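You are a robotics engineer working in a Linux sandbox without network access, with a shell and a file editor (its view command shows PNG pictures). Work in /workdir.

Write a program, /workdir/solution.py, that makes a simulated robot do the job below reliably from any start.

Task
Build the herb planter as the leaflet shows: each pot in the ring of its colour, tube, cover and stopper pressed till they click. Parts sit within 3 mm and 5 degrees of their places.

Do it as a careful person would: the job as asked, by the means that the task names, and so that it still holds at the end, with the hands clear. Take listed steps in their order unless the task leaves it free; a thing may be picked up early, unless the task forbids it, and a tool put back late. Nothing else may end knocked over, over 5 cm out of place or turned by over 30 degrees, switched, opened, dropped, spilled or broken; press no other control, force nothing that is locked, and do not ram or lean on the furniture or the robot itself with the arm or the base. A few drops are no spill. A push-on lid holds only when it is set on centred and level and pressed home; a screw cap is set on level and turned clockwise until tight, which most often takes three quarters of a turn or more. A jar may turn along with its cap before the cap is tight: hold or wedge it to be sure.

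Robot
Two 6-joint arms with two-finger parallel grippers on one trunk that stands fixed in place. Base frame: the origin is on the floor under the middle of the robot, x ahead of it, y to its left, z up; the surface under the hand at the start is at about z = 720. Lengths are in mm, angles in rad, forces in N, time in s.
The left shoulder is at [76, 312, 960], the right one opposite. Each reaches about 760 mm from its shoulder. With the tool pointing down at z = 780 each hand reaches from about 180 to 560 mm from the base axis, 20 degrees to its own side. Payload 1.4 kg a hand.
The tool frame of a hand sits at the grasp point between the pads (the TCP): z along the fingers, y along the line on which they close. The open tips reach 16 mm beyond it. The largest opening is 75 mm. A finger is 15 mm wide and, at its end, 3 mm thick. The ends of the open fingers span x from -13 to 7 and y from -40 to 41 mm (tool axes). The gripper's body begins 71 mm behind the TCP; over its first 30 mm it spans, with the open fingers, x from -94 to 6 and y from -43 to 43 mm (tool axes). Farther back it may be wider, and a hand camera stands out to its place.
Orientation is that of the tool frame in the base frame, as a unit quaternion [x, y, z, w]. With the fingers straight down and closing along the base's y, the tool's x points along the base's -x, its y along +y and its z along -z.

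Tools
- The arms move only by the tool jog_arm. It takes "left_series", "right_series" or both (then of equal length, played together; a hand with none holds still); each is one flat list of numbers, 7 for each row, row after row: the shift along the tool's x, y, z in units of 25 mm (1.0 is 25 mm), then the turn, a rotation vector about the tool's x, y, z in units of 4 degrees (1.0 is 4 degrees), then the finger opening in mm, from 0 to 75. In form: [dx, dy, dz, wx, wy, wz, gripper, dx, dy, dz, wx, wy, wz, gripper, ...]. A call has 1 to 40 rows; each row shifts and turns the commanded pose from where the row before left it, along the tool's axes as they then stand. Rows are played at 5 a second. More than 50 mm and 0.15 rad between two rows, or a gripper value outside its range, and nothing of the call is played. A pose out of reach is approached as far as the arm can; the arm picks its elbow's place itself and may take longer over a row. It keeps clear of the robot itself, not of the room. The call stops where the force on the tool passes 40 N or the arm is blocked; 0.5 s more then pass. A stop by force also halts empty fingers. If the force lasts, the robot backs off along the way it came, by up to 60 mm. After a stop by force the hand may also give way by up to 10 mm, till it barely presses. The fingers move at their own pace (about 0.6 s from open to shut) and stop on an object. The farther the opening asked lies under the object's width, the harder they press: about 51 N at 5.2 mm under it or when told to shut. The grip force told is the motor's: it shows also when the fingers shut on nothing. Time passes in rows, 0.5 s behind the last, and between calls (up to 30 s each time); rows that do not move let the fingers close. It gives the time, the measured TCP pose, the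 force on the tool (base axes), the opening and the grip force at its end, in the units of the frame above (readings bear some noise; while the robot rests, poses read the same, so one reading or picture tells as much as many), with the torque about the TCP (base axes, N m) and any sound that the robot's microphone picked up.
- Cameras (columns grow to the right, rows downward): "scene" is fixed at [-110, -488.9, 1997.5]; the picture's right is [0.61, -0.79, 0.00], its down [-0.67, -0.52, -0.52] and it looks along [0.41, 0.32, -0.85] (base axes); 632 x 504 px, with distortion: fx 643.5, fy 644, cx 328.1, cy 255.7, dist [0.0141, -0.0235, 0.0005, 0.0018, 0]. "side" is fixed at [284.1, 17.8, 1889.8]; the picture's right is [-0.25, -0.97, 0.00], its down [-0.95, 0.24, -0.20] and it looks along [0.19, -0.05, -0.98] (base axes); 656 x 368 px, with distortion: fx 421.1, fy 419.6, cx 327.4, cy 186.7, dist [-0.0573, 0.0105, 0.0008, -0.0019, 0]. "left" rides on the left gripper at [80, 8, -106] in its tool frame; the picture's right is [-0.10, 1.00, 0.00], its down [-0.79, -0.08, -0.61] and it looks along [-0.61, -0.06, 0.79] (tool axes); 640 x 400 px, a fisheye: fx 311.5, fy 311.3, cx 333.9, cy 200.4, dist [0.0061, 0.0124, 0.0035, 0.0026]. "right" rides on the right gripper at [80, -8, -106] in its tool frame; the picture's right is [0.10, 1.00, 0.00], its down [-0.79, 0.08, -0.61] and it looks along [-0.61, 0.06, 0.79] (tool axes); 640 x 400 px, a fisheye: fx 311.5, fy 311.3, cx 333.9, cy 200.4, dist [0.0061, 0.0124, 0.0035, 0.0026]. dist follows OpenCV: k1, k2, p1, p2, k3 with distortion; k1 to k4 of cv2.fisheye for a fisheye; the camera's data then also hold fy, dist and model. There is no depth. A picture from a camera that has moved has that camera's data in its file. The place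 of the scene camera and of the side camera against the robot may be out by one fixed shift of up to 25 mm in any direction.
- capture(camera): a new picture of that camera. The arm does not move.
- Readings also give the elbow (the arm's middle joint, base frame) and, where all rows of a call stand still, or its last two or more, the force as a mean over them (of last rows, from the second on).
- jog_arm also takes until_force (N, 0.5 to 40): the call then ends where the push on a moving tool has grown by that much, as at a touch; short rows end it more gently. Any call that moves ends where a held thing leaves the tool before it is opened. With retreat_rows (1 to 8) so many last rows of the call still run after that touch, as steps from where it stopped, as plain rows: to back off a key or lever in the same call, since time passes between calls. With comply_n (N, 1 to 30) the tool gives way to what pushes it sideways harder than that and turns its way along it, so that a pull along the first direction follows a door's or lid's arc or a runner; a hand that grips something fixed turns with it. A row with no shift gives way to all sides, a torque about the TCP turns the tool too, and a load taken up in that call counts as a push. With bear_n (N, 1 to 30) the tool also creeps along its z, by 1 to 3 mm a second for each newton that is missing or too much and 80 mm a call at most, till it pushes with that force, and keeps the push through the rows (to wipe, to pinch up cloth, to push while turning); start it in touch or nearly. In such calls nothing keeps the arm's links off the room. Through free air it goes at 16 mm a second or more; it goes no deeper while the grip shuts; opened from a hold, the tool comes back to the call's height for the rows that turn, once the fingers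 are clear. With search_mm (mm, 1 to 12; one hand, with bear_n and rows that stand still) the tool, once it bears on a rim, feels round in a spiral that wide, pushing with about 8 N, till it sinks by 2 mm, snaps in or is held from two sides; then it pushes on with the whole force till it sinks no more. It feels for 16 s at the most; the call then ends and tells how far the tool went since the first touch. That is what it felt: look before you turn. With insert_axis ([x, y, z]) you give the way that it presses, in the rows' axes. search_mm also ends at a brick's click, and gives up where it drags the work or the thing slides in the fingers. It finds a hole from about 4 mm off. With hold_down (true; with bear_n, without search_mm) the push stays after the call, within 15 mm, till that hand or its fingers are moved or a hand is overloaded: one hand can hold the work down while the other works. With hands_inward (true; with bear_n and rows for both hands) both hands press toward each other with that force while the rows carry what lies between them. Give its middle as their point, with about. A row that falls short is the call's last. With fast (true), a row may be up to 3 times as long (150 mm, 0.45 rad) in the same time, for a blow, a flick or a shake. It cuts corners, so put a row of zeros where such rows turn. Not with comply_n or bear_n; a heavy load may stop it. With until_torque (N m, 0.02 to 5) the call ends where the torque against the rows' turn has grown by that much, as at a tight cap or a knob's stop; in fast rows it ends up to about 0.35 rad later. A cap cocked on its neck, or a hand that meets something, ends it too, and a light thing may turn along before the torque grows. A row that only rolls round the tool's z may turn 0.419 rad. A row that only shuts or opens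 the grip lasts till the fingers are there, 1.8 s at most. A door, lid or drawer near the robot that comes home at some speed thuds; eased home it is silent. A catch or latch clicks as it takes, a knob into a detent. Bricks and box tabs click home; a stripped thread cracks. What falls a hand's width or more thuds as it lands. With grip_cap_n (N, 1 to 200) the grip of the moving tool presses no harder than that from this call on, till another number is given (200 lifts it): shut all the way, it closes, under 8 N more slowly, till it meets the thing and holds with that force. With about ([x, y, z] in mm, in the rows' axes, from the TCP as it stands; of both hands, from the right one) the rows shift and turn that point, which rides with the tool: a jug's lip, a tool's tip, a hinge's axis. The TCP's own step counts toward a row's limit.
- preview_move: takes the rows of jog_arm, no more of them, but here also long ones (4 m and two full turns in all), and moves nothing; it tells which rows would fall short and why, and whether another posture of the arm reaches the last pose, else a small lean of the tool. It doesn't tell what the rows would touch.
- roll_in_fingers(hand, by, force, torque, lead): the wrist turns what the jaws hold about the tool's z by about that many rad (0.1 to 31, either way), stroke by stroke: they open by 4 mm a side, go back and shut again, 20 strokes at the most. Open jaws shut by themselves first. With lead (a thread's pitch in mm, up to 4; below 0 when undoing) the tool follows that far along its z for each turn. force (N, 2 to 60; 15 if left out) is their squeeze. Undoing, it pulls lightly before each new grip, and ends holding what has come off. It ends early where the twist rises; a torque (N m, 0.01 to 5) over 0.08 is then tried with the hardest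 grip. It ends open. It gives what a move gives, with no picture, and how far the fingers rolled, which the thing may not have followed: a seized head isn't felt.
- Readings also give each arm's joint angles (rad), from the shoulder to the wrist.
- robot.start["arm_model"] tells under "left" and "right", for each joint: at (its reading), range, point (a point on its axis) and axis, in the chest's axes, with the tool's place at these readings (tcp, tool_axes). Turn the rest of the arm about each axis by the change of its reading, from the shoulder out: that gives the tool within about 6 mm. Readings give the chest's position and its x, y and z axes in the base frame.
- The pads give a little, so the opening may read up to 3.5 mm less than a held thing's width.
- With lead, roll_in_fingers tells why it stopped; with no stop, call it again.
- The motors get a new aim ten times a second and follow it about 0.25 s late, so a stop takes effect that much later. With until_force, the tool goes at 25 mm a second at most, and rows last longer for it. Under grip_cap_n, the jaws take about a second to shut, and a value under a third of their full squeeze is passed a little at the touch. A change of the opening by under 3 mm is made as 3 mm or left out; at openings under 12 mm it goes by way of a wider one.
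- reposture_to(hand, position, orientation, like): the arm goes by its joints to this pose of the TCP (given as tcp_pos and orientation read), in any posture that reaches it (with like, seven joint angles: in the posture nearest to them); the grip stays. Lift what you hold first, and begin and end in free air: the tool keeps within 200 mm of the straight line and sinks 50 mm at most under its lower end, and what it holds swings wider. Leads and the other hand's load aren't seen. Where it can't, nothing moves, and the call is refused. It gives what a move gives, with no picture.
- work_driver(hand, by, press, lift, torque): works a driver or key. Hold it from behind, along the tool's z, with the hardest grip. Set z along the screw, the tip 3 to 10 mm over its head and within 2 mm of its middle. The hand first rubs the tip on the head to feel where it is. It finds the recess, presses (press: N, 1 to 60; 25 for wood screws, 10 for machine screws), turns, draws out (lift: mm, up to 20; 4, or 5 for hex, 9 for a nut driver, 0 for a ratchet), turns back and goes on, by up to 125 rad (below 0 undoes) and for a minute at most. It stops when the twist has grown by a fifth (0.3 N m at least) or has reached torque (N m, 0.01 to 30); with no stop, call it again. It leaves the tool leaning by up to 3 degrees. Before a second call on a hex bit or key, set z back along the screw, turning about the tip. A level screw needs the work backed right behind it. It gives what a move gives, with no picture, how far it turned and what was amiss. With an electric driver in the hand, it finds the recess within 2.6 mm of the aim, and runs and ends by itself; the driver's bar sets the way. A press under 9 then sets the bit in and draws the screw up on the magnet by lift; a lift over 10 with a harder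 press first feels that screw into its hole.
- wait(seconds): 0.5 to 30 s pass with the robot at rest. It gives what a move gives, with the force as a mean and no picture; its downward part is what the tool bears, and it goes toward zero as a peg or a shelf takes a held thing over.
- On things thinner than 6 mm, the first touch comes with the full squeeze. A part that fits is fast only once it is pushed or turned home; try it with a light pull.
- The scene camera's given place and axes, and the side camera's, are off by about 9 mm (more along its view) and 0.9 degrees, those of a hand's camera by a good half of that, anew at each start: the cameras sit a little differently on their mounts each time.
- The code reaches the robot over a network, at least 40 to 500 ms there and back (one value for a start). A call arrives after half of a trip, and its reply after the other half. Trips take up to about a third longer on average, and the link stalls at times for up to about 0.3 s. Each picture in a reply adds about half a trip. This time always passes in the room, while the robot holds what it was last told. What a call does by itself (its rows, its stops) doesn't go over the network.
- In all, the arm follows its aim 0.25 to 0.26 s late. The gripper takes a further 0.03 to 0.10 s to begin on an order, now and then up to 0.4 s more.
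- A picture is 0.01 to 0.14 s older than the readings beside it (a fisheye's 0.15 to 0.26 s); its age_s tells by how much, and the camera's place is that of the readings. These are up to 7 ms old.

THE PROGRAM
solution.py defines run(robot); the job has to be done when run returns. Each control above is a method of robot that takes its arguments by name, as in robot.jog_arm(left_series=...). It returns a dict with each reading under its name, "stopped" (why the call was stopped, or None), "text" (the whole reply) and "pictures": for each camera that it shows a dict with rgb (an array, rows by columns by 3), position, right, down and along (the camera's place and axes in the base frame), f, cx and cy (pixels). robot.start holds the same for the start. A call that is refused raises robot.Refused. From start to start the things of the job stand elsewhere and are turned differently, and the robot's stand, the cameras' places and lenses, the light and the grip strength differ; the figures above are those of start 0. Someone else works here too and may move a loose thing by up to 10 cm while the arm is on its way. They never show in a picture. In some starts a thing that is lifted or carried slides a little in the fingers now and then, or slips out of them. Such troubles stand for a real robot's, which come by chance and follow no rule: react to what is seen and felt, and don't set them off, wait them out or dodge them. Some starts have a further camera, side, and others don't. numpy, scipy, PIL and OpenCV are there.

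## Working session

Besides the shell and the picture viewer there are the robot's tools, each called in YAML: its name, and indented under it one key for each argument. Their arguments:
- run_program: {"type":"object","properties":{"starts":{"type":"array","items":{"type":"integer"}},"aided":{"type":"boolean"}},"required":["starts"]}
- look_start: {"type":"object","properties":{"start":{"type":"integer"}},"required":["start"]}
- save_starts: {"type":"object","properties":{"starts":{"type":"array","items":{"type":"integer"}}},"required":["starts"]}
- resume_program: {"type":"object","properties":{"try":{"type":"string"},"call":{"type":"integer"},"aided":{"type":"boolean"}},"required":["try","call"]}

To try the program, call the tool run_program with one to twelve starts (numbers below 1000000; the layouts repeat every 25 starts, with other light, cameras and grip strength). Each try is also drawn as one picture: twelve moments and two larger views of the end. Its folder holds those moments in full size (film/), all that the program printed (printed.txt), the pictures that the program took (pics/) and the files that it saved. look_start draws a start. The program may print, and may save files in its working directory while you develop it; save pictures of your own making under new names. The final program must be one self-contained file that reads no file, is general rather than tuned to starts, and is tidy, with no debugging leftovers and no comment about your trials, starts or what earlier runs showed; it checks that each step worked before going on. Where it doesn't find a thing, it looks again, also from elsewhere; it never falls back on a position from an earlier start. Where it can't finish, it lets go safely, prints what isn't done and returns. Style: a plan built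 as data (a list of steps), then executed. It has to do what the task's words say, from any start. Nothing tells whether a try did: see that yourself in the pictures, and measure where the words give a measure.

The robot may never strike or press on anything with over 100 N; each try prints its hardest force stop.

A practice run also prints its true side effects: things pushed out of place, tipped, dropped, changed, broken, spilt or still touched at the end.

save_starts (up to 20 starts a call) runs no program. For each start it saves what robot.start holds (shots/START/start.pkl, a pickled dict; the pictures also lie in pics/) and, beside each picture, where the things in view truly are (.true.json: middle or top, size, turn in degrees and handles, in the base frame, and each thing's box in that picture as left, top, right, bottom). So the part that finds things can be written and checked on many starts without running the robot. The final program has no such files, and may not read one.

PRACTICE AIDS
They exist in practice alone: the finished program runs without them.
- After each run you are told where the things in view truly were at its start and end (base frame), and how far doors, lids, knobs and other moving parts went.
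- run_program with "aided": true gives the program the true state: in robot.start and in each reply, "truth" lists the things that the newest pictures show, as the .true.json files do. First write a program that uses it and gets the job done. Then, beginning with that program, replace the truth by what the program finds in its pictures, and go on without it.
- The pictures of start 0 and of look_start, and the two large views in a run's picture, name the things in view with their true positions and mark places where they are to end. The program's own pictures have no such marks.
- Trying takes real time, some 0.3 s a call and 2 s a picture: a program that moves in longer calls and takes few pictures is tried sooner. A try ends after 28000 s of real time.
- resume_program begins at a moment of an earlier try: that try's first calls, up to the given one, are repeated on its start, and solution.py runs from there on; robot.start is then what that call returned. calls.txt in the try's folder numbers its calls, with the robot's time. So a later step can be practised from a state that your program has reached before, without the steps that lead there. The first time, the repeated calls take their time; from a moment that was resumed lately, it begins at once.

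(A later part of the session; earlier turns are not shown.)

```bash
cd /workdir && cat src/p1_geom.py src/p2_shapes.py
```

```text
"""Build the herb planter of the leaflet with two soft arms and their hand cameras.

Lengths are in mm and angles in rad, unless a name says degrees.  A pose is a 4x4 matrix, a twist is
(shift, rotation vector).  PLAN at the end of the file lists the steps; run() executes them.
"""
import itertools
from collections import namedtuple
from functools import cached_property

import cv2
import numpy as np
from scipy.spatial import ConvexHull
from scipy.spatial.transform import Rotation

# ----------------------------------------------------------------------------------------------- geometry

DEG = np.pi / 180
X, Y, Z = np.eye(3)
DOWN = np.diag([-1.0, 1.0, -1.0, 1.0])
TABLE = 720.0


def trace(*words):
    pass


def rot(v):
    return cv2.Rodrigues(np.asarray(v, float).reshape(3))[0]


def pose(p=(0, 0, 0), R=None):
    T = np.eye(4)
    T[:3, 3] = p
    if R is not None:
        T[:3, :3] = R
    return T


def shift(x=0.0, y=0.0, z=0.0):
    return pose((x, y, z))


def turn(axis, angle):
    return pose(R=rot(axis * angle))


def inv(T):
    return pose(-T[:3, :3].T @ T[:3, 3], T[:3, :3].T)


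def apply(T, points):
    return np.asarray(points) @ T[:3, :3].T + T[:3, 3]


def norm(v):
    return np.sqrt(np.sum(np.square(v), axis=-1))


def unit(v):
    return np.asarray(v) / (norm(v)[..., None] + 1e-12)


def twist(x):
    return pose(x[:3], rot(x[3:]))


def untwist(T):
    return np.r_[T[:3, 3], Rotation.from_matrix(T[:3, :3]).as_rotvec()]


def adjoint(T):
    """Matrix that takes a twist given in the frame T into the frame that T is given in."""
    A = np.zeros((6, 6))
    A[:3, :3] = A[3:, 3:] = T[:3, :3]
    A[:3, 3:] = np.cross(T[:3, 3], T[:3, :3].T).T
    return A


def spread(mm, degrees, frame=None):
    """Covariance of a twist, from standard deviations along and about the axes of a frame."""
    C = np.diag(np.r_[np.ones(3) * mm, np.ones(3) * degrees * DEG] ** 2)
    return C if frame is None else adjoint(frame) @ C @ adjoint(frame).T


def angle_between(a, b):
    return float(np.arccos(np.clip(unit(a) @ unit(b), -1, 1)))


def wrap(angle):
    return (angle + np.pi) % (2 * np.pi) - np.pi


def yaw_of(T):
    return float(np.arctan2(T[1, 0], T[0, 0]))


def spun_like(T, model):
    """The pose T, spun about its own z till it is nearest to a model pose."""
    R = T[:3, :3].T @ model[:3, :3]
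    return T @ turn(Z, np.arctan2(R[1, 0] - R[0, 1], R[0, 0] + R[1, 1]))


def ramp(x, low, high):
    return np.clip((x - low) / (high - low), 0, 1)


def tool_pose(point, heading, lean):
    """Tool at a point, its fingers leaning from straight down toward a heading."""
    return pose(point) @ turn(Z, heading) @ turn(Y, -lean) @ DOWN


# --------------------------------------------------------------------------------------------- kinematics

SIDE = {"left": 1, "right": -1}
LINKS = (((60, 300, 960), Z), ((20, 0, 0), Y), ((0, 0, 264), Y), ((245, 0, 60), Y), ((0, 0, -74), X), ((0, 0, 0), Z))
FLANGE = shift(-44, 0, -166.3) @ DOWN
JOINT_LOW = np.array([-2.0, -1.535, 0.035 - np.pi / 2, -1.535 - np.pi / 2, -1.535, -2.059])
JOINT_HIGH = np.array([2.0, 2.059, 3.054 - np.pi / 2, 1.535 - np.pi / 2, 1.535, 2.059])


def joints_from_reading(side, q):
    return np.array([-side * q[0], q[1], q[3] - np.pi / 2, q[4] - np.pi / 2, side * (q[5] - np.pi / 2), side * q[6]])


def reading_from_joints(side, q):
    return [-side * q[0], q[1], 0.0, q[2] + np.pi / 2, q[3] + np.pi / 2, side * q[4] + np.pi / 2, side * q[5]]


def link_frames(side, q):
    T, frames = np.eye(4), []
    for ((x, y, z), axis), angle in zip(LINKS, q):
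        T = T @ pose((x, y * side, z), rot(axis * angle))
        frames.append(T)
    return frames


def forward(side, q):
    return link_frames(side, q)[-1] @ FLANGE


def joint_twists(side, q):
    """Base-frame twist of each joint, one to a column."""
    frames = link_frames(side, q)
    axes = np.array([T[:3, :3] @ axis for T, (_, axis) in zip(frames, LINKS)])
    return np.vstack([np.cross([T[:3, 3] for T in frames], axes).T, axes.T])


def inverse(side, T):
    """Joint angles for a tool pose or a stack of them; NaN where the arm is too short."""
    R = T[..., :3, :3]
    wrist = T[..., :3, 3] - 166.3 * R[..., 2] - 44 * R[..., 0] - [60, 300 * side, 960]
    base = np.arctan2(wrist[..., 1], wrist[..., 0])
    c, s = np.cos(base)[..., None], np.sin(base)[..., None]
    radial, across = c * R[..., 0, :] + s * R[..., 1, :], c * R[..., 1, :] - s * R[..., 0, :]
    pitch = np.arctan2(-radial[..., 2], -R[..., 2, 2])
    r = norm(wrist[..., :2]) - 20 + 74 * np.sin(pitch)
    z = wrist[..., 2] + 74 * np.cos(pitch)
    upper, lower, span = 264, np.hypot(245, 60), np.hypot(r, z)
    span = np.where((span > 120) & (span < upper + lower - 1), span, np.nan)
    shoulder = np.arctan2(r, z) - np.arccos((upper**2 + span**2 - lower**2) / (2 * upper * span))
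    elbow = np.pi - np.arccos((upper**2 + lower**2 - span**2) / (2 * upper * lower)) - np.arctan2(245, 60)
    return np.stack([base, shoulder, elbow, pitch - shoulder - elbow, np.arcsin(np.clip(across[..., 2], -1, 1)),
                     np.arctan2(-across[..., 0], across[..., 1])], -1)


def joint_margin(q):
    """Angle left to the nearest joint limit; negative for a pose out of reach."""
    return np.nan_to_num(np.minimum(q - JOINT_LOW, JOINT_HIGH - q).min(-1), nan=-1.0)


# ------------------------------------------------------------------------------------------------- shapes

# Hue, its half width (degrees), saturation range and brightness range (relative to the gripper's grey).
COLOURS = {
    "teal": (164, 24, 0.07, 9, 0.1, 99), "blue": (137, 16, 0.33, 9, 0.3, 99), "purple": (70, 34, 0.18, 9, 0.2, 99),
    "orange": (-32, 18, 0.42, 9, 0.2, 99), "yellow": (-80, 18, 0.45, 9, 0.2, 99), "wood": (-53, 28, 0.12, 1.1, 0.3, 99),
    "red": (3, 20, 0.40, 9, 0.2, 99), "slate": (125, 80, 0.04, 0.42, 0.2, 2.2), "white": (0, 360, -1, 0.26, 1.7, 99),
    "grey": (0, 360, -1, 0.40, 0.1, 1.9),
}
COLOUR_INDEX = {name: i for i, name in enumerate(COLOURS)}
COLOUR_TABLE = np.array(list(COLOURS.values()), np.float32)
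SHADED_TABLE = COLOUR_TABLE * np.array([1, 1.3, 0.6, 1.2, 0.4, 1], np.float32)

# Columns of an edge table: point, tangent, direction away from the coloured side, normals of the two faces
# that meet there (the same one twice for a mark on a face), colour index.
POINT, TANGENT, OUT, FACE, OTHER, COLOUR = (*(slice(i, i + 3) for i in range(0, 15, 3)), 15)


def edge_table(points, tangent, out, face, other, colour):
    table = np.empty((len(points), 16))
    for column, value in zip((POINT, TANGENT, OUT, FACE, OTHER), (points, tangent, out, face, other)):
        table[:, column] = value
    table[:, COLOUR] = COLOUR_INDEX[colour]
    return table


def along(a, b, step):
    a, b = np.asarray(a, float), np.asarray(b, float)
    n = max(1, int(norm(b - a) / step))
    return a + (np.arange(n)[:, None] + 0.5) / n * (b - a)


def straight_edge(a, b, face, other, colour, step, out=None):
    out = unit(np.add(face, other)) if out is None else out
    return edge_table(along(a, b, step), unit(np.subtract(b, a)), out, face, other, colour)


def round_edge(centre, radius, out, face, other, colour, step):
    """Circle about z; the three directions are given as (radial, axial)."""
    a = np.linspace(0, 2 * np.pi, max(12, int(2 * np.pi * radius / step)), endpoint=False)
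    radial = np.stack([np.cos(a), np.sin(a), 0 * a], 1)
    directions = [radial * r + Z * z for r, z in (out, face, other)]
    return edge_table(centre + radius * radial, np.cross(Z, radial), *directions, colour)


def box(xs, ys, zs):
    return np.array(list(itertools.product(xs, ys, zs)), float)


def box_edges(xs, ys, zs, colour, step):
    corners = box(xs, ys, zs)
    edges = []
    for a, b in itertools.combinations(corners, 2):
        if np.count_nonzero(a != b) == 1:
            faces = np.diag(np.sign(a - corners.mean(0)))[a == b]
            edges.append(straight_edge(a, b, *faces, colour, step))
    return edges


def frustum(z0, r0, z1, r1, sides=16):
    a = np.linspace(0, 2 * np.pi, sides, endpoint=False)
    return np.vstack([np.stack([r * np.cos(a), r * np.sin(a), z + 0 * a], 1) for z, r in ((z0, r0), (z1, r1))])


class Shape:
    """A union of convex pieces, with the edges that a camera can see on it.

    The key (colour, point, radius) is a patch by which to spot it.  Each rest (pose, yaws) is a way in which it
    can stand or lie on the plane z = 0, with the turns about the vertical that look different.
    """

    def __init__(self, pieces, edges=(), key=None, rests=()):
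        self.key, self.rests = key, rests
        self.edges = np.vstack(edges) if len(edges) else np.empty((0, 16))
        self.pieces = pieces
        self.corners = np.vstack(pieces)
        self.centre = (self.corners.min(0) + self.corners.max(0)) / 2
        self.radius = norm(self.corners - self.centre).max()
        planes = [np.unique(ConvexHull(piece).equations.round(5), axis=0) for piece in pieces]
        self.planes = np.array([np.resize(p, (max(map(len, planes)), 4)) for p in planes])

    def surface(self, step):
        """Points on the surface, about a step apart."""
        points = [self.corners]
        for piece in self.pieces:
            for a, b, c in piece[ConvexHull(piece).simplices]:
                n = int(max(norm(b - a), norm(c - a), norm(c - b)) / step * 1.5) + 1
                points.append([a + (b - a) * i / n + (c - a) * j / n for i in range(n + 1) for j in range(n + 1 - i)])
        points = np.vstack(points)
        return points[np.unique(np.round(points / step), axis=0, return_index=True)[1]]

    @cached_property
    def points(self):
        return self.surface(max(6, self.radius / 9))

    def distance(self, points):
        heights = points @ self.planes[..., :3].reshape(-1, 3).T + self.planes[..., 3].ravel()
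        return heights.reshape(*points.shape[:-1], *self.planes.shape[:2]).max(-1).min(-1)

    def first_hit(self, eye, points, grow=0.0):
        """Fraction of the way from the eye to each point at which the ray enters the shape."""
        normals = self.planes[..., :3]
        rate = ((points - eye) @ normals.reshape(-1, 3).T).reshape(len(points), *normals.shape[:2]) + 1e-9
        t = (grow - normals @ eye - self.planes[..., 3]) / rate
        enter, leave = np.where(rate < 0, t, 0).max(-1), np.where(rate > 0, t, np.inf).min(-1)
        return np.where(enter < leave, enter, np.inf).min(-1)

    def outline(self, eye):
        view = unit(eye - self.edges[:, POINT])
        a, b = (np.sum(view * self.edges[:, column], 1) for column in (FACE, OTHER))
        return self.edges[np.where(a == b, a > 0.25, a * b < 0)]

    def unhidden_outline(self, eye):
        edges = self.outline(eye)
        hit = self.first_hit(eye, edges[:, POINT] + edges[:, OUT])
        mark = np.all(edges[:, FACE] == edges[:, OTHER], 1)
        return edges[np.where(mark, hit > 0.97, np.isinf(hit))]


class Lathe(Shape):
    """A round part: a profile of (height, radius, colour of the stretch above) about z."""

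    def __init__(self, profile, key, extra_pieces=(), extra_edges=(), step=2.0, stands_on_top=False):
        self.height = profile[-1][0]
        ring = np.array([(0, 0)] + [(r, z) for z, r, _ in profile] + [(0, self.height)], float)
        normals = unit(np.diff(ring, axis=0)[:, ::-1] * [1, -1])
        pieces, edges, walls = list(extra_pieces), list(extra_edges), []
        for i, (z, r, tint) in enumerate(profile):
            below, above = normals[i], normals[i + 1]
            bend = below[0] * above[1] - below[1] * above[0]
            if bend > 0.1:
                edges.append(round_edge(Z * z, r, unit(below + above), below, above, tint, step))
            if i + 1 < len(profile) and profile[i + 1][0] > z:
                z1, r1, _ = profile[i + 1]
                pieces.append(frustum(z, r, z1, r1))
                if z1 - z > 2.5:
                    walls += [(*p, *above, COLOUR_INDEX[tint]) for p in along((r, z), (r1, z1), step)]
        self.walls = np.array(walls * 2)
        self.sides = np.repeat([1, -1], len(walls))
        rests = [(np.eye(4), [0.0])] + [(shift(z=self.height) @ turn(Y, np.pi), [0.0])] * stands_on_top
        hull = ConvexHull(ring)
        for ends, (nr, nz, offset) in zip(hull.simplices, hull.equations):
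            if nr > 0.5 and np.ptp(ring[ends, 1]) > 0.4 * self.height:
                rests.append((shift(z=-offset) @ turn(Y, np.arctan2(nr, -nz)), np.arange(0, 360, 10) * DEG))
        super().__init__(pieces, edges, key, rests)

    def outline(self, eye):
        r, z, nr, nz, colour = self.walls.T
        cosine = (r - nz * (eye[2] - z) / nr) / (norm(eye[:2]) + 1e-6)
        a = np.arctan2(eye[1], eye[0]) + self.sides * np.arccos(np.clip(cosine, -1, 1))
        c, s = np.cos(a), np.sin(a)
        n = np.stack([nr * c, nr * s, nz], 1)
        walls = np.column_stack([r * c, r * s, z, -nz * c, -nz * s, nr, n, n, -n, colour])
        return np.vstack([super().outline(eye), walls[np.abs(cosine) < 0.98]])


DECK_THICKNESS, DECK_LIP = 15.0, 7.0
PLANTER_HEIGHT = 70.0
RINGS = {"orange": (-48, -16), "purple": (19, -16), "yellow": (86, -16)}
TUBE_HOLE, STOPPER_HOLE = (-100, 22), (-100, -28)


def deck_shape():
    edges = []
    for colour, (x, y) in RINGS.items():
        edges.append(round_edge((x, y, 0), 31, (1, 0), (0, 1), (0, 1), colour, 5))
        edges.append(round_edge((x, y, 0), 23.5, (-1, 0), (0, 1), (0, 1), colour, 5))
    for (x, y), radius in ((TUBE_HOLE, 13.3), (STOPPER_HOLE, 10.3)):
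        edges.append(round_edge((x, y, 0), radius, (-1, 0), (0, 1), (0, 1), "wood", 3))
    corners = np.array([(-125, -58, 0), (125, -58, 0), (125, 58, 0), (-125, 58, 0)], float)
    for a, b in zip(corners, np.roll(corners, -1, 0)):
        out = np.cross(unit(b - a), Z)
        edges.append(straight_edge(a, b, Z, out, "wood", 7))
    plate, rail = box((-125, 125), (-58, 58), (DECK_LIP - DECK_THICKNESS, 0)), box((-78, 120), (40, 54), (0, 28))
    lip = box((-120, 120), (-53, 53), (-DECK_THICKNESS, 0))
    return Shape([plate, rail, lip], edges, ("purple", (*RINGS["purple"], 0), 31),
                 [(shift(z=DECK_THICKNESS), np.arange(0, 360, 4) * DEG)])


def planter_shape():
    xs, ys, zs = (-125, 125), (-58, 58), (0, PLANTER_HEIGHT)
    walls = [box(xs, (s * 55, s * 58), zs) for s in (1, -1)] + [box((s * 122, s * 125), ys, zs) for s in (1, -1)]
    return Shape(walls + [box(xs, ys, (0, 3))], box_edges(xs, ys, zs, "teal", 6), ("teal", (0, 0, 50), 50),
                 [(np.eye(4), np.arange(-178, 2, 4) * DEG)])


def board_shape():
    size = (-135, 135), (-160, 160), (0, 10)
    return Shape([box(*size)], box_edges(*size, "slate", 10), ("slate", (0, 0, 10), 130),
                 [(np.eye(4), np.arange(-132, -45, 3) * DEG)])


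def pot_shape(colour):
    profile = [(0, 19, colour), (42, 23, colour), (42, 27, colour), (60.3, 27, colour)]
    plant = [frustum(60, 12, 76, 22, 8), frustum(76, 22, 94, 16, 8)]
    soil = round_edge(Z * 60.3, 23.9, (-1, 0), (0, 1), (0, 1), colour, 4)
    return Lathe(profile, (colour, (0, 0, 30), 22), plant, [soil], step=3)


def tube_shape():
    profile = [(0, 11), (2.2, 13), (60, 13), (60, 16), (75, 16), (75, 13), (85, 13), (86, 12)]
    return Lathe([(z, r, "white") for z, r in profile], ("white", (0, 0, 43), 13))


def cover_shape():
    profile = [(0, 17, "white"), (0.8, 17, "blue"), (10.5, 17, "white"), (45, 17, "white"), (49, 14, "white")]
    band = [round_edge(Z * z, 17, (0, out), (1, 0), (1, 0), "blue", 2) for z, out in ((0.8, -1), (10.5, 1))]
    return Lathe(profile, ("blue", (0, 0, 6), 16), extra_edges=band, stands_on_top=True)


def stopper_shape():
    profile = [(0, 8.7), (1.3, 10), (9.3, 10), (9.3, 13.5), (21, 13.5), (23, 11)]
    return Lathe([(z, r, "blue") for z, r in profile], ("blue", (0, 0, 14), 11))


def float_shape():
    cork = [(0, 7.7, "wood"), (0.8, 8.5, "wood"), (35.3, 8.5, "wood"), (38, 6, "wood")]
    profile = cork + [(38, 3, "red"), (84, 3, "red"), (84, 7, "red"), (96.5, 7, "red"), (98, 5.5, "red")]
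    return Lathe(profile, ("red", (0, 0, 91), 7))


def cups_shape():
    """The two low holders that stand on the parts board, in its frame."""
    return Shape([apply(shift(x, 80), frustum(10, radius, 28, radius)) for x, radius in ((0, 13), (93, 19))])


def finger_pieces(side):
    """One finger, with the middle of its pad at the origin and its back toward side * y."""
    levels = [(16, -6, 5.2, 0, 2.7), (-13.5, -31, 7.3, 0.7, 6.4), (-43, -56, 8, 2.3, 18), (-57, -68, 8, 3, 18)]
    slabs = [box((x0, x1), (side * y0, side * y1), (z,)) for z, x0, x1, y0, y1 in levels]
    return [np.vstack(pair) for pair in zip(slabs, slabs[1:])]


def open_fingers_shape(opening):
    """The edges that a hand camera sees of its own open fingers."""
    outer = [(5.24, 2.74, 16.13), (7.24, 6.33, -13.49), (8.13, 17.83, -43.2)]
    inner = [(4.77, 0.11, 15.96), (-5.75, 0.07, 15.96), (-18.34, 0.0, 1.28), (-42.29, 1.39, -27.0)]
    edges = []
    for side in (1, -1):
        for line, out, step in ((outer, Y * side, 2.5), (inner, -Y * side, 2.5), ([inner[0], outer[0]], Z, 0.7)):
            line = (np.array(line) + Y * opening / 2) * [1, side, 1]
            edges += [straight_edge(a, b, X, -X, "grey", step, out)[1:-1] for a, b in zip(line, line[1:])]
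    shape = Shape([box((-1, 1), (-1, 1), (-1, 1))], edges)
    shape.unhidden_outline = lambda eye: shape.edges
    return shape


FINGERS = {side: Shape(finger_pieces(side)) for side in (1, -1)}
PALM = Shape([box((-10, 9), (-43, 43), (-72, -50)), box((-94, -60), (-43, 43), (-72, -45)),
              box((-94, 8), (-43, 43), (-82, -60)), apply(shift(-44), frustum(-200, 33, -80, 33, 8))])
CAMERA_MOUNT = Shape([box((64, 104), (-24, 24), (-136, -92)), box((-20, 80), (-20, 20), (-140, -112))])

FOREARM = Shape([np.vstack([box((-35, 35), (-38, 38), (-35, 35)), box((215, 275), (-35, 35), (30, 90))])])
WRIST = Shape([box((-35, 35), (-38, 38), (-105, 30))])
```

```bash
cd /workdir && cat src/p3_vision.py
```

```text
# ----------------------------------------------------------------------------------------------- pictures

Fit = namedtuple("Fit", "pose information gradient quality seen")


class Picture:
    """A fisheye picture of a hand camera, with its colours balanced on the gripper's grey."""

    def __init__(self, data, arm):
        self.arm, self.joints, self.opening = arm, arm.joints, arm.opening
        self.focal = np.array([data["f"], data.get("fy", data["f"])])
        self.middle = np.array([data["cx"], data["cy"]])
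        self.dist = np.array(data["dist"], float)
        rgb = data["rgb"].astype(np.float32)
        self.height, self.width = rgb.shape[:2]
        grey = np.median(rgb[-28:-2, self.width // 2 - 90:self.width // 2 + 110].reshape(-1, 3), 0) + 1
        self.rgb = cv2.GaussianBlur(rgb * (grey.mean() / grey * [0.95, 1.0, 1.08]).astype(np.float32), (0, 0), 0.6)
        self.grey = float(grey.mean())
        self.smooth = cv2.GaussianBlur(self.rgb, (0, 0), 1.0)
        self.log = np.log(self.smooth + 20)
        self.maps = {}

    def stretch(self, angle):
        return 1 + np.polyval(np.r_[self.dist[3::-1], 0], angle**2)

    def project(self, points):
        r = norm(points[..., :2]) + 1e-9
        angle = np.arctan2(r, points[..., 2])
        return points[..., :2] * (angle * self.stretch(angle) / r)[..., None] * self.focal + self.middle

    def rays(self, pixels):
        m = (pixels - self.middle) / self.focal
        angle = r = norm(m) + 1e-9
        for _ in range(5):
            angle = r / self.stretch(angle)
        return np.concatenate([m * (np.sin(angle) / r)[..., None], np.cos(angle)[..., None]], -1)

    def inside(self, pixels, border=5):
        within = np.all((pixels > border) & (pixels < [self.width - border, self.height - border]), -1)
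        return within & (norm((pixels - self.middle) / self.focal) < 1.08)

    def likeness(self, rgb, colour, table=COLOUR_TABLE):
        """From 0 to 1, how well RGB values suit a row of a colour table."""
        hue, half, sat_low, sat_high, dark, bright = np.moveaxis(table[colour], -1, 0)
        log = np.log(rgb + 8)
        a, b = log[..., 0] - log[..., 1], log[..., 2] - log[..., 1]
        saturation, light = np.hypot(a, b), np.log(rgb.mean(-1) / self.grey + 1e-3)
        off = np.abs((np.degrees(np.arctan2(b, a)) - hue + 180) % 360 - 180)
        return (ramp(half - off, -5, 5) * ramp(saturation - sat_low, -0.04, 0.04) * ramp(sat_high - saturation, -0.05, 0.05)
                * ramp(light - np.log(dark), -0.2, 0.2) * ramp(np.log(bright) - light, -0.2, 0.2))

    def colour_map(self, colour):
        if colour not in self.maps:
            self.maps[colour] = self.likeness(self.smooth, colour)
        return self.maps[colour]

    def trace(self, T, edges):
        """Pixels and outward normals of the edges of a shape at the pose T in the camera's frame."""
        points = edges[:, POINT]
        pixels, ahead, beside = self.project(apply(T, [points, points + 0.3 * edges[:, TANGENT],
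                                                       points + 0.3 * edges[:, OUT]]))
        normals = unit(ahead - pixels)[:, ::-1] * [1, -1]
        return pixels, normals * np.sign(np.sum((beside - pixels) * normals, 1))[:, None]

    def match(self, outlines, normals, colours, gap, hidden=None):
        """How well each outline (pixels) separates the shape's colours from their surroundings."""
        limit = [self.width - 1, self.height - 1]
        inner, outer = (np.clip(outlines + (s * gap * normals + 0.5), 0, limit).astype(int).T for s in (-1, 1))
        like = np.zeros(inner.shape[1:], np.float32)
        for colour in np.unique(colours):
            rows = colours == colour
            like[rows] = self.colour_map(int(colour))[inner[1][rows], inner[0][rows]]
        contrast = norm(self.log[inner[1], inner[0]] - self.log[outer[1], outer[0]])
        unseen = ~self.inside(outlines).T
        if hidden is not None:
            unseen |= hidden[outer[1], outer[0]] | hidden[inner[1], inner[0]]
        return np.where(unseen, 0.25, like * contrast / (contrast + 0.15)).mean(0)

    def find_edges(self, pixels, normals, colours, reach):
        """Distance along each normal to the best edge, its contrast and the colour likeness inside it."""
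        t = np.arange(-reach - 3, reach + 3.01, 0.5)
        profile = 0
        for aside in (-1, 0, 1):
            at = ((pixels + aside * normals[:, ::-1] * [1, -1])[:, None] + t[:, None] * normals[:, None]).astype(np.float32)
            profile = profile + cv2.remap(self.rgb, at, None, cv2.INTER_LINEAR, borderMode=cv2.BORDER_REPLICATE) / 3
        like, shaded = (self.likeness(profile, colours.astype(int)[:, None], table) for table in (COLOUR_TABLE, SHADED_TABLE))
        slope = norm(profile[:, 7:-3] - profile[:, 3:-7])
        contrast = slope / (profile[:, 5:-5].mean(-1) + 20)
        beyond, like, t = like[:, 10:], np.maximum(like, 0.45 * shaded), t[5:-5]
        within = np.maximum(like[:, :-10], like[:, 2:-8])
        score = contrast / (contrast + 0.4) * (0.1 + within) * (1.4 - beyond) * np.exp(-0.5 * (t / reach) ** 2)
        peak = (slope[:, 1:-1] >= slope[:, :-2]) & (slope[:, 1:-1] > slope[:, 2:])
        i, k = np.arange(len(pixels)), np.argmax(score[:, 1:-1] * peak, 1) + 1
        a, b, c = slope[i, k - 1], slope[i, k], slope[i, k + 1]
        fine = np.clip(0.5 * (a - c) / np.minimum(a - 2 * b + c, -1e-6), -1, 1)
        return t[k] + 0.5 * fine, contrast[i, k] * peak[i, k - 1], within[i, k]

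    @staticmethod
    def screened(points, screens):
        """Which points lie behind one of the screens, each a (shape, pose, margin)."""
        hidden = np.zeros(len(points), bool)
        for shape, where, margin in screens:
            back = inv(where)
            local = apply(back, points)
            near = norm(np.cross(unit(local - back[:3, 3]), shape.centre - back[:3, 3])) < shape.radius + 2 * margin
            if near.any():
                hidden[near] |= shape.first_hit(back[:3, 3], local[near], margin) < 1
        return hidden

    def hidden_map(self, screens):
        v, u = np.mgrid[2:self.height + 2:4, 2:self.width + 2:4]
        hidden = self.screened(150 * self.rays(np.stack([u.ravel(), v.ravel()], 1)), screens)
        return np.kron(hidden.reshape(u.shape), np.ones((4, 4), bool))

    def visible_edges(self, shape, T, screens):
        """The outline of a shape as far as it shows, and which fraction of it that is."""
        edges = shape.unhidden_outline(inv(T)[:3, 3])
        points = apply(T, edges[:, POINT])
        seen = self.inside(self.project(points)) & ~self.screened(points, screens)
        return edges[seen], seen.sum() / max(1, len(seen))

    def slide(self, shape, T, screens, window):
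        """Move a pose across the line of sight to where its outline matches best."""
        edges, _ = self.visible_edges(shape, T, screens)
        if len(edges) < 8:
            return T
        step = max(2.0, window / 10)
        offsets = step * np.array(list(itertools.product(np.arange(-(window // step), window // step + 1), repeat=2)))
        edges = edges[::1 + len(edges) // 120]
        pixels, normals = self.trace(T, edges)
        score = self.match(pixels + offsets[:, None], normals, edges[:, COLOUR], 1 + 0.75 * step)
        offset = offsets[np.argmax(score - 0.05 * (norm(offsets) / window) ** 2)]
        centre = apply(T, edges[:, POINT].mean(0))
        return pose(self.rays(self.project(centre) + offset) * norm(centre) - centre) @ T

    def fit(self, shape, expected, covariance, screens, start=None, reaches=(6, 5, 4, 3, 2, 2)):
        """Pose of a shape in the camera's frame from its edges; None if too little of it shows."""
        T = expected if start is None else start
        prior = np.zeros((7, 7))
        prior[:6, :6], prior[6, 6] = np.linalg.inv(covariance), 1 / 0.3**2
        for reach in reaches:
            edges, seen = self.visible_edges(shape, T, screens)
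            if len(edges) < 12:
                return None
            pixels, normals = self.trace(T, edges)
            gap, contrast, like = self.find_edges(pixels, normals, edges[:, COLOUR], reach)
            nudged = self.project(apply(T, edges[:, POINT] + 0.1 * np.eye(3)[:, None]))
            slope = np.sum((nudged - pixels) * normals, -1).T / 0.1
            J = np.column_stack([slope, np.cross(edges[:, POINT], slope), np.ones(len(edges))])
            trust = ramp(contrast, 0.03, 0.2) * (0.1 + 0.9 * like) * min(1, 50 / len(edges)) / 0.45**2
            error, step = np.r_[untwist(inv(expected) @ T), 0], np.zeros(7)
            for scale in (reach, 0.5 * reach, 0.35 * reach):
                weight = trust / (1 + ((gap - J @ step) / scale) ** 2) ** 2
                A, b = J.T * weight @ J, J.T * weight @ gap
                step = np.linalg.solve(A + prior, b - prior @ error)
            T = T @ twist(step[:6])
        good = (np.abs(gap - J @ step) < np.maximum(1, 0.55 * norm(slope))) * ramp(contrast, 0.03, 0.08) * ramp(like, 0.1, 0.5)
        bias = A[:6, 6] / (A[6, 6] + prior[6, 6])
        information = A[:6, :6] - np.outer(bias, A[:6, 6])
        return Fit(T, information, b[:6] - bias * b[6] - information @ step[:6], good.mean(), seen)
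```

```bash
cd /workdir && cat src/p4_scene.py
```

```text
# ---------------------------------------------------------------------------------- what is known of the scene

OFFSET_SD, PLAY_SD = 1.4 * DEG, 0.2 * DEG
TRACKED, FOUND = 0.55, 0.65
AREA = (190, 760), (-720, 620)


class Body:
    """A thing whose pose is estimated in its parent's frame (no parent: the base frame; no pose: not found yet).

    It is first looked for in its area.  The slack (mm) is how far its shape may differ from the model; the floor is
    the height that it stands on, if that is not the table or a board.
    """

    def __init__(self, name, shape, area=AREA, slack=0.2, fixed=False):
        self.name, self.shape, self.area, self.slack, self.fixed = name, shape, area, slack, fixed
        self.parent = self.local = self.states = self.floor = None
        self.round, self.misses = isinstance(shape, Lathe), 0

    def doubt(self, mm, degrees):
        """Covariance of its pose from standard deviations along and about its parent's axes."""
        return spread(mm, degrees, pose(self.shape.centre, self.local[:3, :3].T))

    def freedom(self, mm):
        """Covariance of a shift that it can have made: on the table it stays level, in a hand it may swivel."""
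        if self.parent is None:
            return self.doubt((mm, mm, 0.05 * mm), (0.03 * mm, 0.03 * mm, min(1.2, 80 / self.shape.radius) * mm))
        if isinstance(self.parent, Arm):
            return self.doubt((0.6 * mm, 0.1 * mm, 0.6 * mm), (0.3 * mm, 1.2 * mm, 0.3 * mm))
        return self.doubt(0.3 * mm, 0.4 * mm)


class Arm:
    """An arm whose true joint angles are the readings plus a fixed offset plus a play that varies as it moves."""

    def __init__(self, name):
        self.name, self.side = name, SIDE[name]
        self.camera = Body(name + " camera", None)
        self.error = np.zeros(12)
        self.states = self.joints = self.command = self.opening = self.grip = None

    @property
    def correction(self):
        return self.error[:6] + self.error[6:]

    @property
    def tool(self):
        return forward(self.side, self.joints + self.correction)

    def reading_for(self, T):
        return inverse(self.side, T) - self.correction

    def nominal_mount(self):
        s = self.side
        U, _, V = np.linalg.svd([[-0.098 * s, -0.7866, -0.610], [0.9951, -0.0785 * s, -0.059 * s], [0, -0.613, 0.790]])
        return pose((79.5, 7.65 * s, -106.3), U @ V)


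class Scene:
    """One Kalman filter for the arms' errors, the cameras' mounts and the poses of all things."""

    def __init__(self, arms, bodies):
        self.arms, self.bodies = arms, {body.name: body for body in bodies}
        self.posed = bodies + [arm.camera for arm in arms]
        size = 0
        for item in arms + self.posed:
            item.states = slice(size, size + (12 if item in arms else 6))
            size = item.states.stop
        self.P = np.zeros((size, size))
        for arm in arms:
            self.P[arm.states, arm.states] = np.diag(np.repeat([OFFSET_SD, PLAY_SD], 6) ** 2)
            self.put(arm.camera, arm, arm.nominal_mount(), spread(5, 0.35))

    def __getitem__(self, name):
        return self.bodies[name]

    def known(self):
        return [body for body in self.bodies.values() if body.local is not None]

    def frame(self, item):
        """Pose of an arm's tool or of a body, and the base-frame twist that each state's error gives it."""
        if item is None or isinstance(item, Arm):
            J = np.zeros((6, len(self.P)))
            if item is not None:
                J[:, item.states] = np.tile(joint_twists(item.side, item.joints + item.correction), 2)
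            return (np.eye(4) if item is None else item.tool), J
        T, J = self.frame(item.parent)
        T = T @ item.local
        J[:, item.states] = adjoint(T)
        return T, J

    def where(self, item):
        if item is None or isinstance(item, Arm):
            return np.eye(4) if item is None else item.tool
        return self.where(item.parent) @ item.local

    def relative(self, viewer, item):
        (A, JA), (B, JB) = self.frame(viewer), self.frame(item)
        return inv(A) @ B, adjoint(inv(B)) @ (JB - JA)

    def put(self, body, parent, local, covariance):
        body.parent, body.local = parent, local
        self.P[body.states, :] = self.P[:, body.states] = 0
        self.P[body.states, body.states] = covariance

    def lay(self, body, where, mm):
        """Note that a body was left on the table at about this pose."""
        self.put(body, None, where, 0)
        self.loosen(body, body.doubt(0.7, 0.3 if body.floor else 2) + body.freedom(mm))

    def attach(self, body, parent, mm, degrees):
        """Keep a body where it is but let it ride on another parent, with some fresh doubt about its pose."""
        body.local, H = self.relative(parent, body)
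        body.parent, rows = parent, H @ self.P
        self.P[body.states, :], self.P[:, body.states] = rows, rows.T
        self.P[body.states, body.states] = rows @ H.T
        self.loosen(body, body.doubt(mm, degrees))

    def loosen(self, body, covariance):
        self.P[body.states, body.states] += covariance

    def save(self):
        return self.P.copy(), [(arm.error.copy(), arm.joints) for arm in self.arms], [(b.parent, b.local) for b in self.posed]

    def recall(self, saved):
        self.P = saved[0].copy()
        for arm, (error, joints) in zip(self.arms, saved[1]):
            arm.error, arm.joints = error.copy(), joints
        for body, (parent, local) in zip(self.posed, saved[2]):
            body.parent, body.local = parent, local

    def follow(self, arm, joints):
        """Take a new joint reading; what was learnt of the play fades as the arm moves."""
        keep = 1.0 if arm.joints is None else np.exp(-np.abs(joints - arm.joints).max() / 0.15)
        play = slice(arm.states.start + 6, arm.states.stop)
        arm.joints = joints
        arm.error[6:] *= keep
        self.P[play, :] *= keep
        self.P[:, play] *= keep
        self.P[play, play] += np.eye(6) * (1 - keep**2) * PLAY_SD**2

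    def update(self, H, information, gradient):
        gain = self.P @ H.T @ np.linalg.inv(np.eye(6) + information @ H @ self.P @ H.T)
        change = gain @ gradient
        self.P -= gain @ information @ H @ self.P
        self.P = (self.P + self.P.T) / 2
        for arm in self.arms:
            arm.error += change[arm.states]
        for body in self.posed:
            if body.local is not None:
                body.local = body.local @ twist(change[body.states])

    def expect(self, body, local, point, mm, degrees):
        """Tell the filter a body's pose in its parent's frame, give or take so much along and about the parent's axes."""
        local = spun_like(local, body.local) if body.round else local
        information = np.linalg.inv(spread(mm, degrees, inv(body.local) @ pose(point)))
        H = np.zeros((6, len(self.P)))
        H[:, body.states] = np.eye(6)
        self.update(H, information, information @ untwist(inv(body.local) @ local))

    def gripper_screens(self, arm, opening, back):
        T = back @ arm.tool
        return [(PALM, T, 2.0)] + [(shape, T @ shift(y=side * opening / 2), 1.2) for side, shape in FINGERS.items()]

    def screens(self, picture, body):
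        """All that may hide a body in a picture."""
        back = inv(self.where(picture.arm.camera))
        screens = self.gripper_screens(picture.arm, picture.opening, back)
        for arm in self.arms:
            if arm is not picture.arm:
                screens += self.gripper_screens(arm, arm.opening, back) + [(CAMERA_MOUNT, back @ arm.tool, 0.0)]
        return screens + [(other.shape, back @ self.where(other), 1.0) for other in self.known()
                          if other is not body and "board" not in other.name]

    def absorb(self, picture, item, shape, fit):
        """Let a fit correct the estimate.  A good fit that is far off means that the thing has shifted."""
        expected, H = self.relative(picture.arm.camera, item)
        gradient = fit.information @ untwist(inv(expected) @ fit.pose) + fit.gradient
        slack = getattr(item, "slack", 0.15) * (1 + 6 * max(0, 0.9 - fit.quality))
        sight = np.r_[shape.centre - inv(fit.pose)[:3, 3], 0, 0, 0] * 0.5 * slack / shape.radius
        misfit = spread(slack, slack / shape.radius / DEG, pose(shape.centre)) + np.outer(sight, sight)
        soften = np.linalg.inv(np.eye(6) + fit.information @ misfit)
        information, gradient = soften @ fit.information, soften @ gradient
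        movable = isinstance(item, Body) and not item.fixed and fit.quality > FOUND
        for mm in (0, 2, 5, 12) if movable else (0,):
            extra = item.freedom(mm) if mm else np.zeros((6, 6))
            S = H @ self.P @ H.T + extra
            pull = np.linalg.solve(np.eye(6) + information @ S, gradient)
            trace("chi", item.name, mm, round(pull @ S @ pull), round(fit.quality, 2))
            if pull @ S @ pull < (14 if movable and mm < 12 else 30):
                if mm:
                    self.loosen(item, extra)
                self.update(H, information, gradient)
                return True
        return False

    def calibrate(self, picture):
        """Find the camera's mount from the open fingers."""
        shape = open_fingers_shape(picture.opening)
        expected, H = self.relative(picture.arm.camera, picture.arm)
        fits = []
        for depth in (0.93, 1.0, 1.07):
            start = picture.slide(shape, pose(expected[:3, 3] * depth, expected[:3, :3]), [], 36)
            fits.append(picture.fit(shape, expected, H @ self.P @ H.T + spread(3, 0.1), [], start))
        best = max(fits, key=lambda fit: fit.quality if fit else 0)
        return best is not None and best.quality > FOUND and self.absorb(picture, picture.arm, shape, best)

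    def track(self, picture, body):
        """Refine a body's pose where it is expected.  Gives the fit's quality: 0 if it isn't there, None if unseen."""
        self.follow(picture.arm, picture.joints)
        shape, screens = body.shape, self.screens(picture, body)
        expected, H = self.relative(picture.arm.camera, body)
        distance = norm(apply(expected, shape.centre))
        edges, seen = picture.visible_edges(shape, expected, screens)
        if len(edges) < 14 or seen < 0.25 or distance > 330 + 2 * shape.radius:
            return None
        centred = adjoint(pose(-shape.centre))
        fits = []
        for mm in (1,) if body.fixed else (1, 5):
            S = H @ self.P @ H.T + spread(0.5, 0.3, pose(shape.centre)) + body.freedom(mm)
            window = np.sqrt(np.linalg.eigvalsh((centred @ S @ centred.T)[:3, :3])[-1]) * 2.5 * picture.focal[0] / distance
            fit = picture.fit(shape, expected, S, screens, picture.slide(shape, expected, screens, min(45, window + 3)))
            fits += [fit] if fit else []
            if fit and fit.quality > 0.8:
                break
        best = max(fits, key=lambda fit: fit.quality - 0.03 * (fit is not fits[0]), default=None)
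        if best and best.quality > TRACKED and self.absorb(picture, body, shape, best):
            return best.quality
        return 0 if seen > 0.45 else None

    def ground(self, points):
        """Height of what is under each point, and how sure that is."""
        height, doubt = np.full(len(points), TABLE), np.full(len(points), 0.7)
        for name, board in self.bodies.items():
            if "board" in name and board.local is not None:
                local = apply(inv(board.local), points)
                outside = (np.abs(local[:, :2]) - board.shape.corners[:, :2].max(0)).max(1)
                height[outside < 0] = TABLE + 10
                doubt[np.abs(outside) < 35] = 4.0
        return height, doubt

    def guesses(self, picture, body, area):
        """Resting poses of a body that suit a picture, as (score, pose), the best first."""
        shape, (colour, key, radius) = body.shape, body.shape.key
        camera = self.where(picture.arm.camera)
        back = inv(camera)
        hidden = picture.hidden_map(self.gripper_screens(picture.arm, picture.opening, back))
        total = cv2.integral(picture.colour_map(COLOUR_INDEX[colour]) * ~hidden)
        step = float(np.clip(shape.radius / 15, 2.5, 8))
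        grid = box(np.arange(*area[0], step), np.arange(*area[1], step), (TABLE,))
        grid = grid[norm(grid - camera[:3, 3]) < 480 + shape.radius]
        grid[:, 2] = body.floor or self.ground(grid)[0]
        found = []
        for rest, yaws in shape.rests:
            rest = pose(-apply(rest, key) * [1, 1, 0]) @ rest
            spots = apply(back, grid + apply(rest, key))
            pixels, half = picture.project(spots), np.maximum(2, radius * picture.focal[0] / norm(spots))
            (u0, v0), (u1, v1) = (np.clip(pixels + s * half[:, None], 0, [picture.width, picture.height]).astype(int).T
                                  for s in (-1, 1))
            share = (total[v1, u1] - total[v0, u1] - total[v1, u0] + total[v0, u0]) / (2 * half) ** 2
            likely = picture.inside(pixels) & (share > 0.08)
            tiles = np.floor(grid[:, :2] / (16 * step)) @ [1, 1000]
            for tile in np.unique(tiles[likely]):
                chosen = np.flatnonzero(likely & (tiles == tile))
                places = grid[chosen[share[chosen] > 0.6 * share[chosen].max()]]
                middle = places.mean(0)
                for yaw in yaws:
                    placed = turn(Z, yaw) @ rest
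                    T = back @ pose(middle) @ placed
                    edges = shape.outline(inv(T)[:3, 3])
                    edges = edges[::1 + len(edges) // 56]
                    points = apply(T, edges[:, POINT]) + ((places - middle) @ camera[:3, :3])[:, None]
                    gap = 1.5 + 0.6 * step * picture.focal[0] / norm(apply(T, shape.centre))
                    score = picture.match(picture.project(points), picture.trace(T, edges)[1], edges[:, COLOUR], gap, hidden)
                    found.append((score.max(), pose(places[score.argmax()]) @ placed))
        distinct = []
        for score, T in sorted(found, key=lambda guess: -guess[0])[:80]:
            probe = apply(T, shape.corners[[0, -1]])
            if score > 0.3 and all(norm(probe - apply(U, shape.corners[[0, -1]])).max() > 5 * step for _, U in distinct):
                distinct.append((score, T))
        return distinct[:5]

    def resting_doubt(self, body, T):
        """Covariance of the pose of a body that was guessed to rest at T."""
        centre = apply(T, body.shape.centre)
        height, tilt = self.ground(centre[None])[1][0], 1.0 if T[2, 2] > 0.99 else 4.0
        if body.floor:
            height, tilt = 0.7, 0.3
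        elif body.name == "deck":
            height, tilt = 3.0, 3.0
        return spread((25, 25, max(height, 0.5 * tilt)), (tilt, tilt, 15), inv(T) @ pose(centre))

    def sightings(self, picture, body, area):
        """Fits of a resting body anywhere in a picture, as (merit, guessed pose, picture, fit)."""
        self.follow(picture.arm, picture.joints)
        camera, J = self.frame(picture.arm.camera)
        screens = self.screens(picture, body)
        for _, T in self.guesses(picture, body, area):
            H = adjoint(inv(T)) @ J
            fit = picture.fit(body.shape, inv(camera) @ T, H @ self.P @ H.T + self.resting_doubt(body, T), screens,
                              reaches=(8, 7, 6, 5, 4, 3, 2, 2))
            if fit and fit.quality > FOUND and fit.seen > 0.3 and self.has_room(body, camera @ fit.pose):
                yield fit.quality * min(1, 0.6 + 0.5 * fit.seen) - norm(fit.pose[:3, 3]) / 4000, T, picture, fit

    def search(self, pictures, body, area=AREA):
        """Look for a body in some pictures and put it where they agree best; False if it is not found."""
        before = self.save()
        body.parent = body.local = None
        found = sorted((s for picture in pictures for s in self.sightings(picture, body, area)), key=lambda s: -s[0])
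        best, tried = (0, before), []
        for _, T, picture, fit in found:
            probe = apply(T, [body.shape.centre, body.shape.centre + 40 * Z, body.shape.corners[0]])[:2 + (body.name == "deck")]
            if len(tried) == 5 or any(norm(probe - other).max() < 16 for other in tried):
                continue
            tried.append(probe)
            self.recall(before)
            self.follow(picture.arm, picture.joints)
            self.put(body, None, T, self.resting_doubt(body, T))
            if self.absorb(picture, body, body.shape, fit):
                marks = [fit.quality] + [self.track(other, body) for other in pictures if other is not picture]
                score = sum(max(mark, 0.35) - TRACKED for mark in marks if mark is not None)
                trace("candidate", body.name, probe[0].round(), T[:3, 2].round(1), round(float(score), 2), [m and round(float(m), 2) for m in marks])
                best = max(best, (score, self.save()), key=lambda option: option[0])
        self.recall(best[1])
        return best[0] > 0

    def has_room(self, body, T):
        """False for a sighting inside another thing, which would be that thing mistaken for this one."""
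        centre = apply(T, body.shape.centre)
        return all(other.shape.distance(apply(inv(self.where(other)), centre)) > 0 for other in self.known()
                   if other is not body and isinstance(other.shape, Lathe))
```

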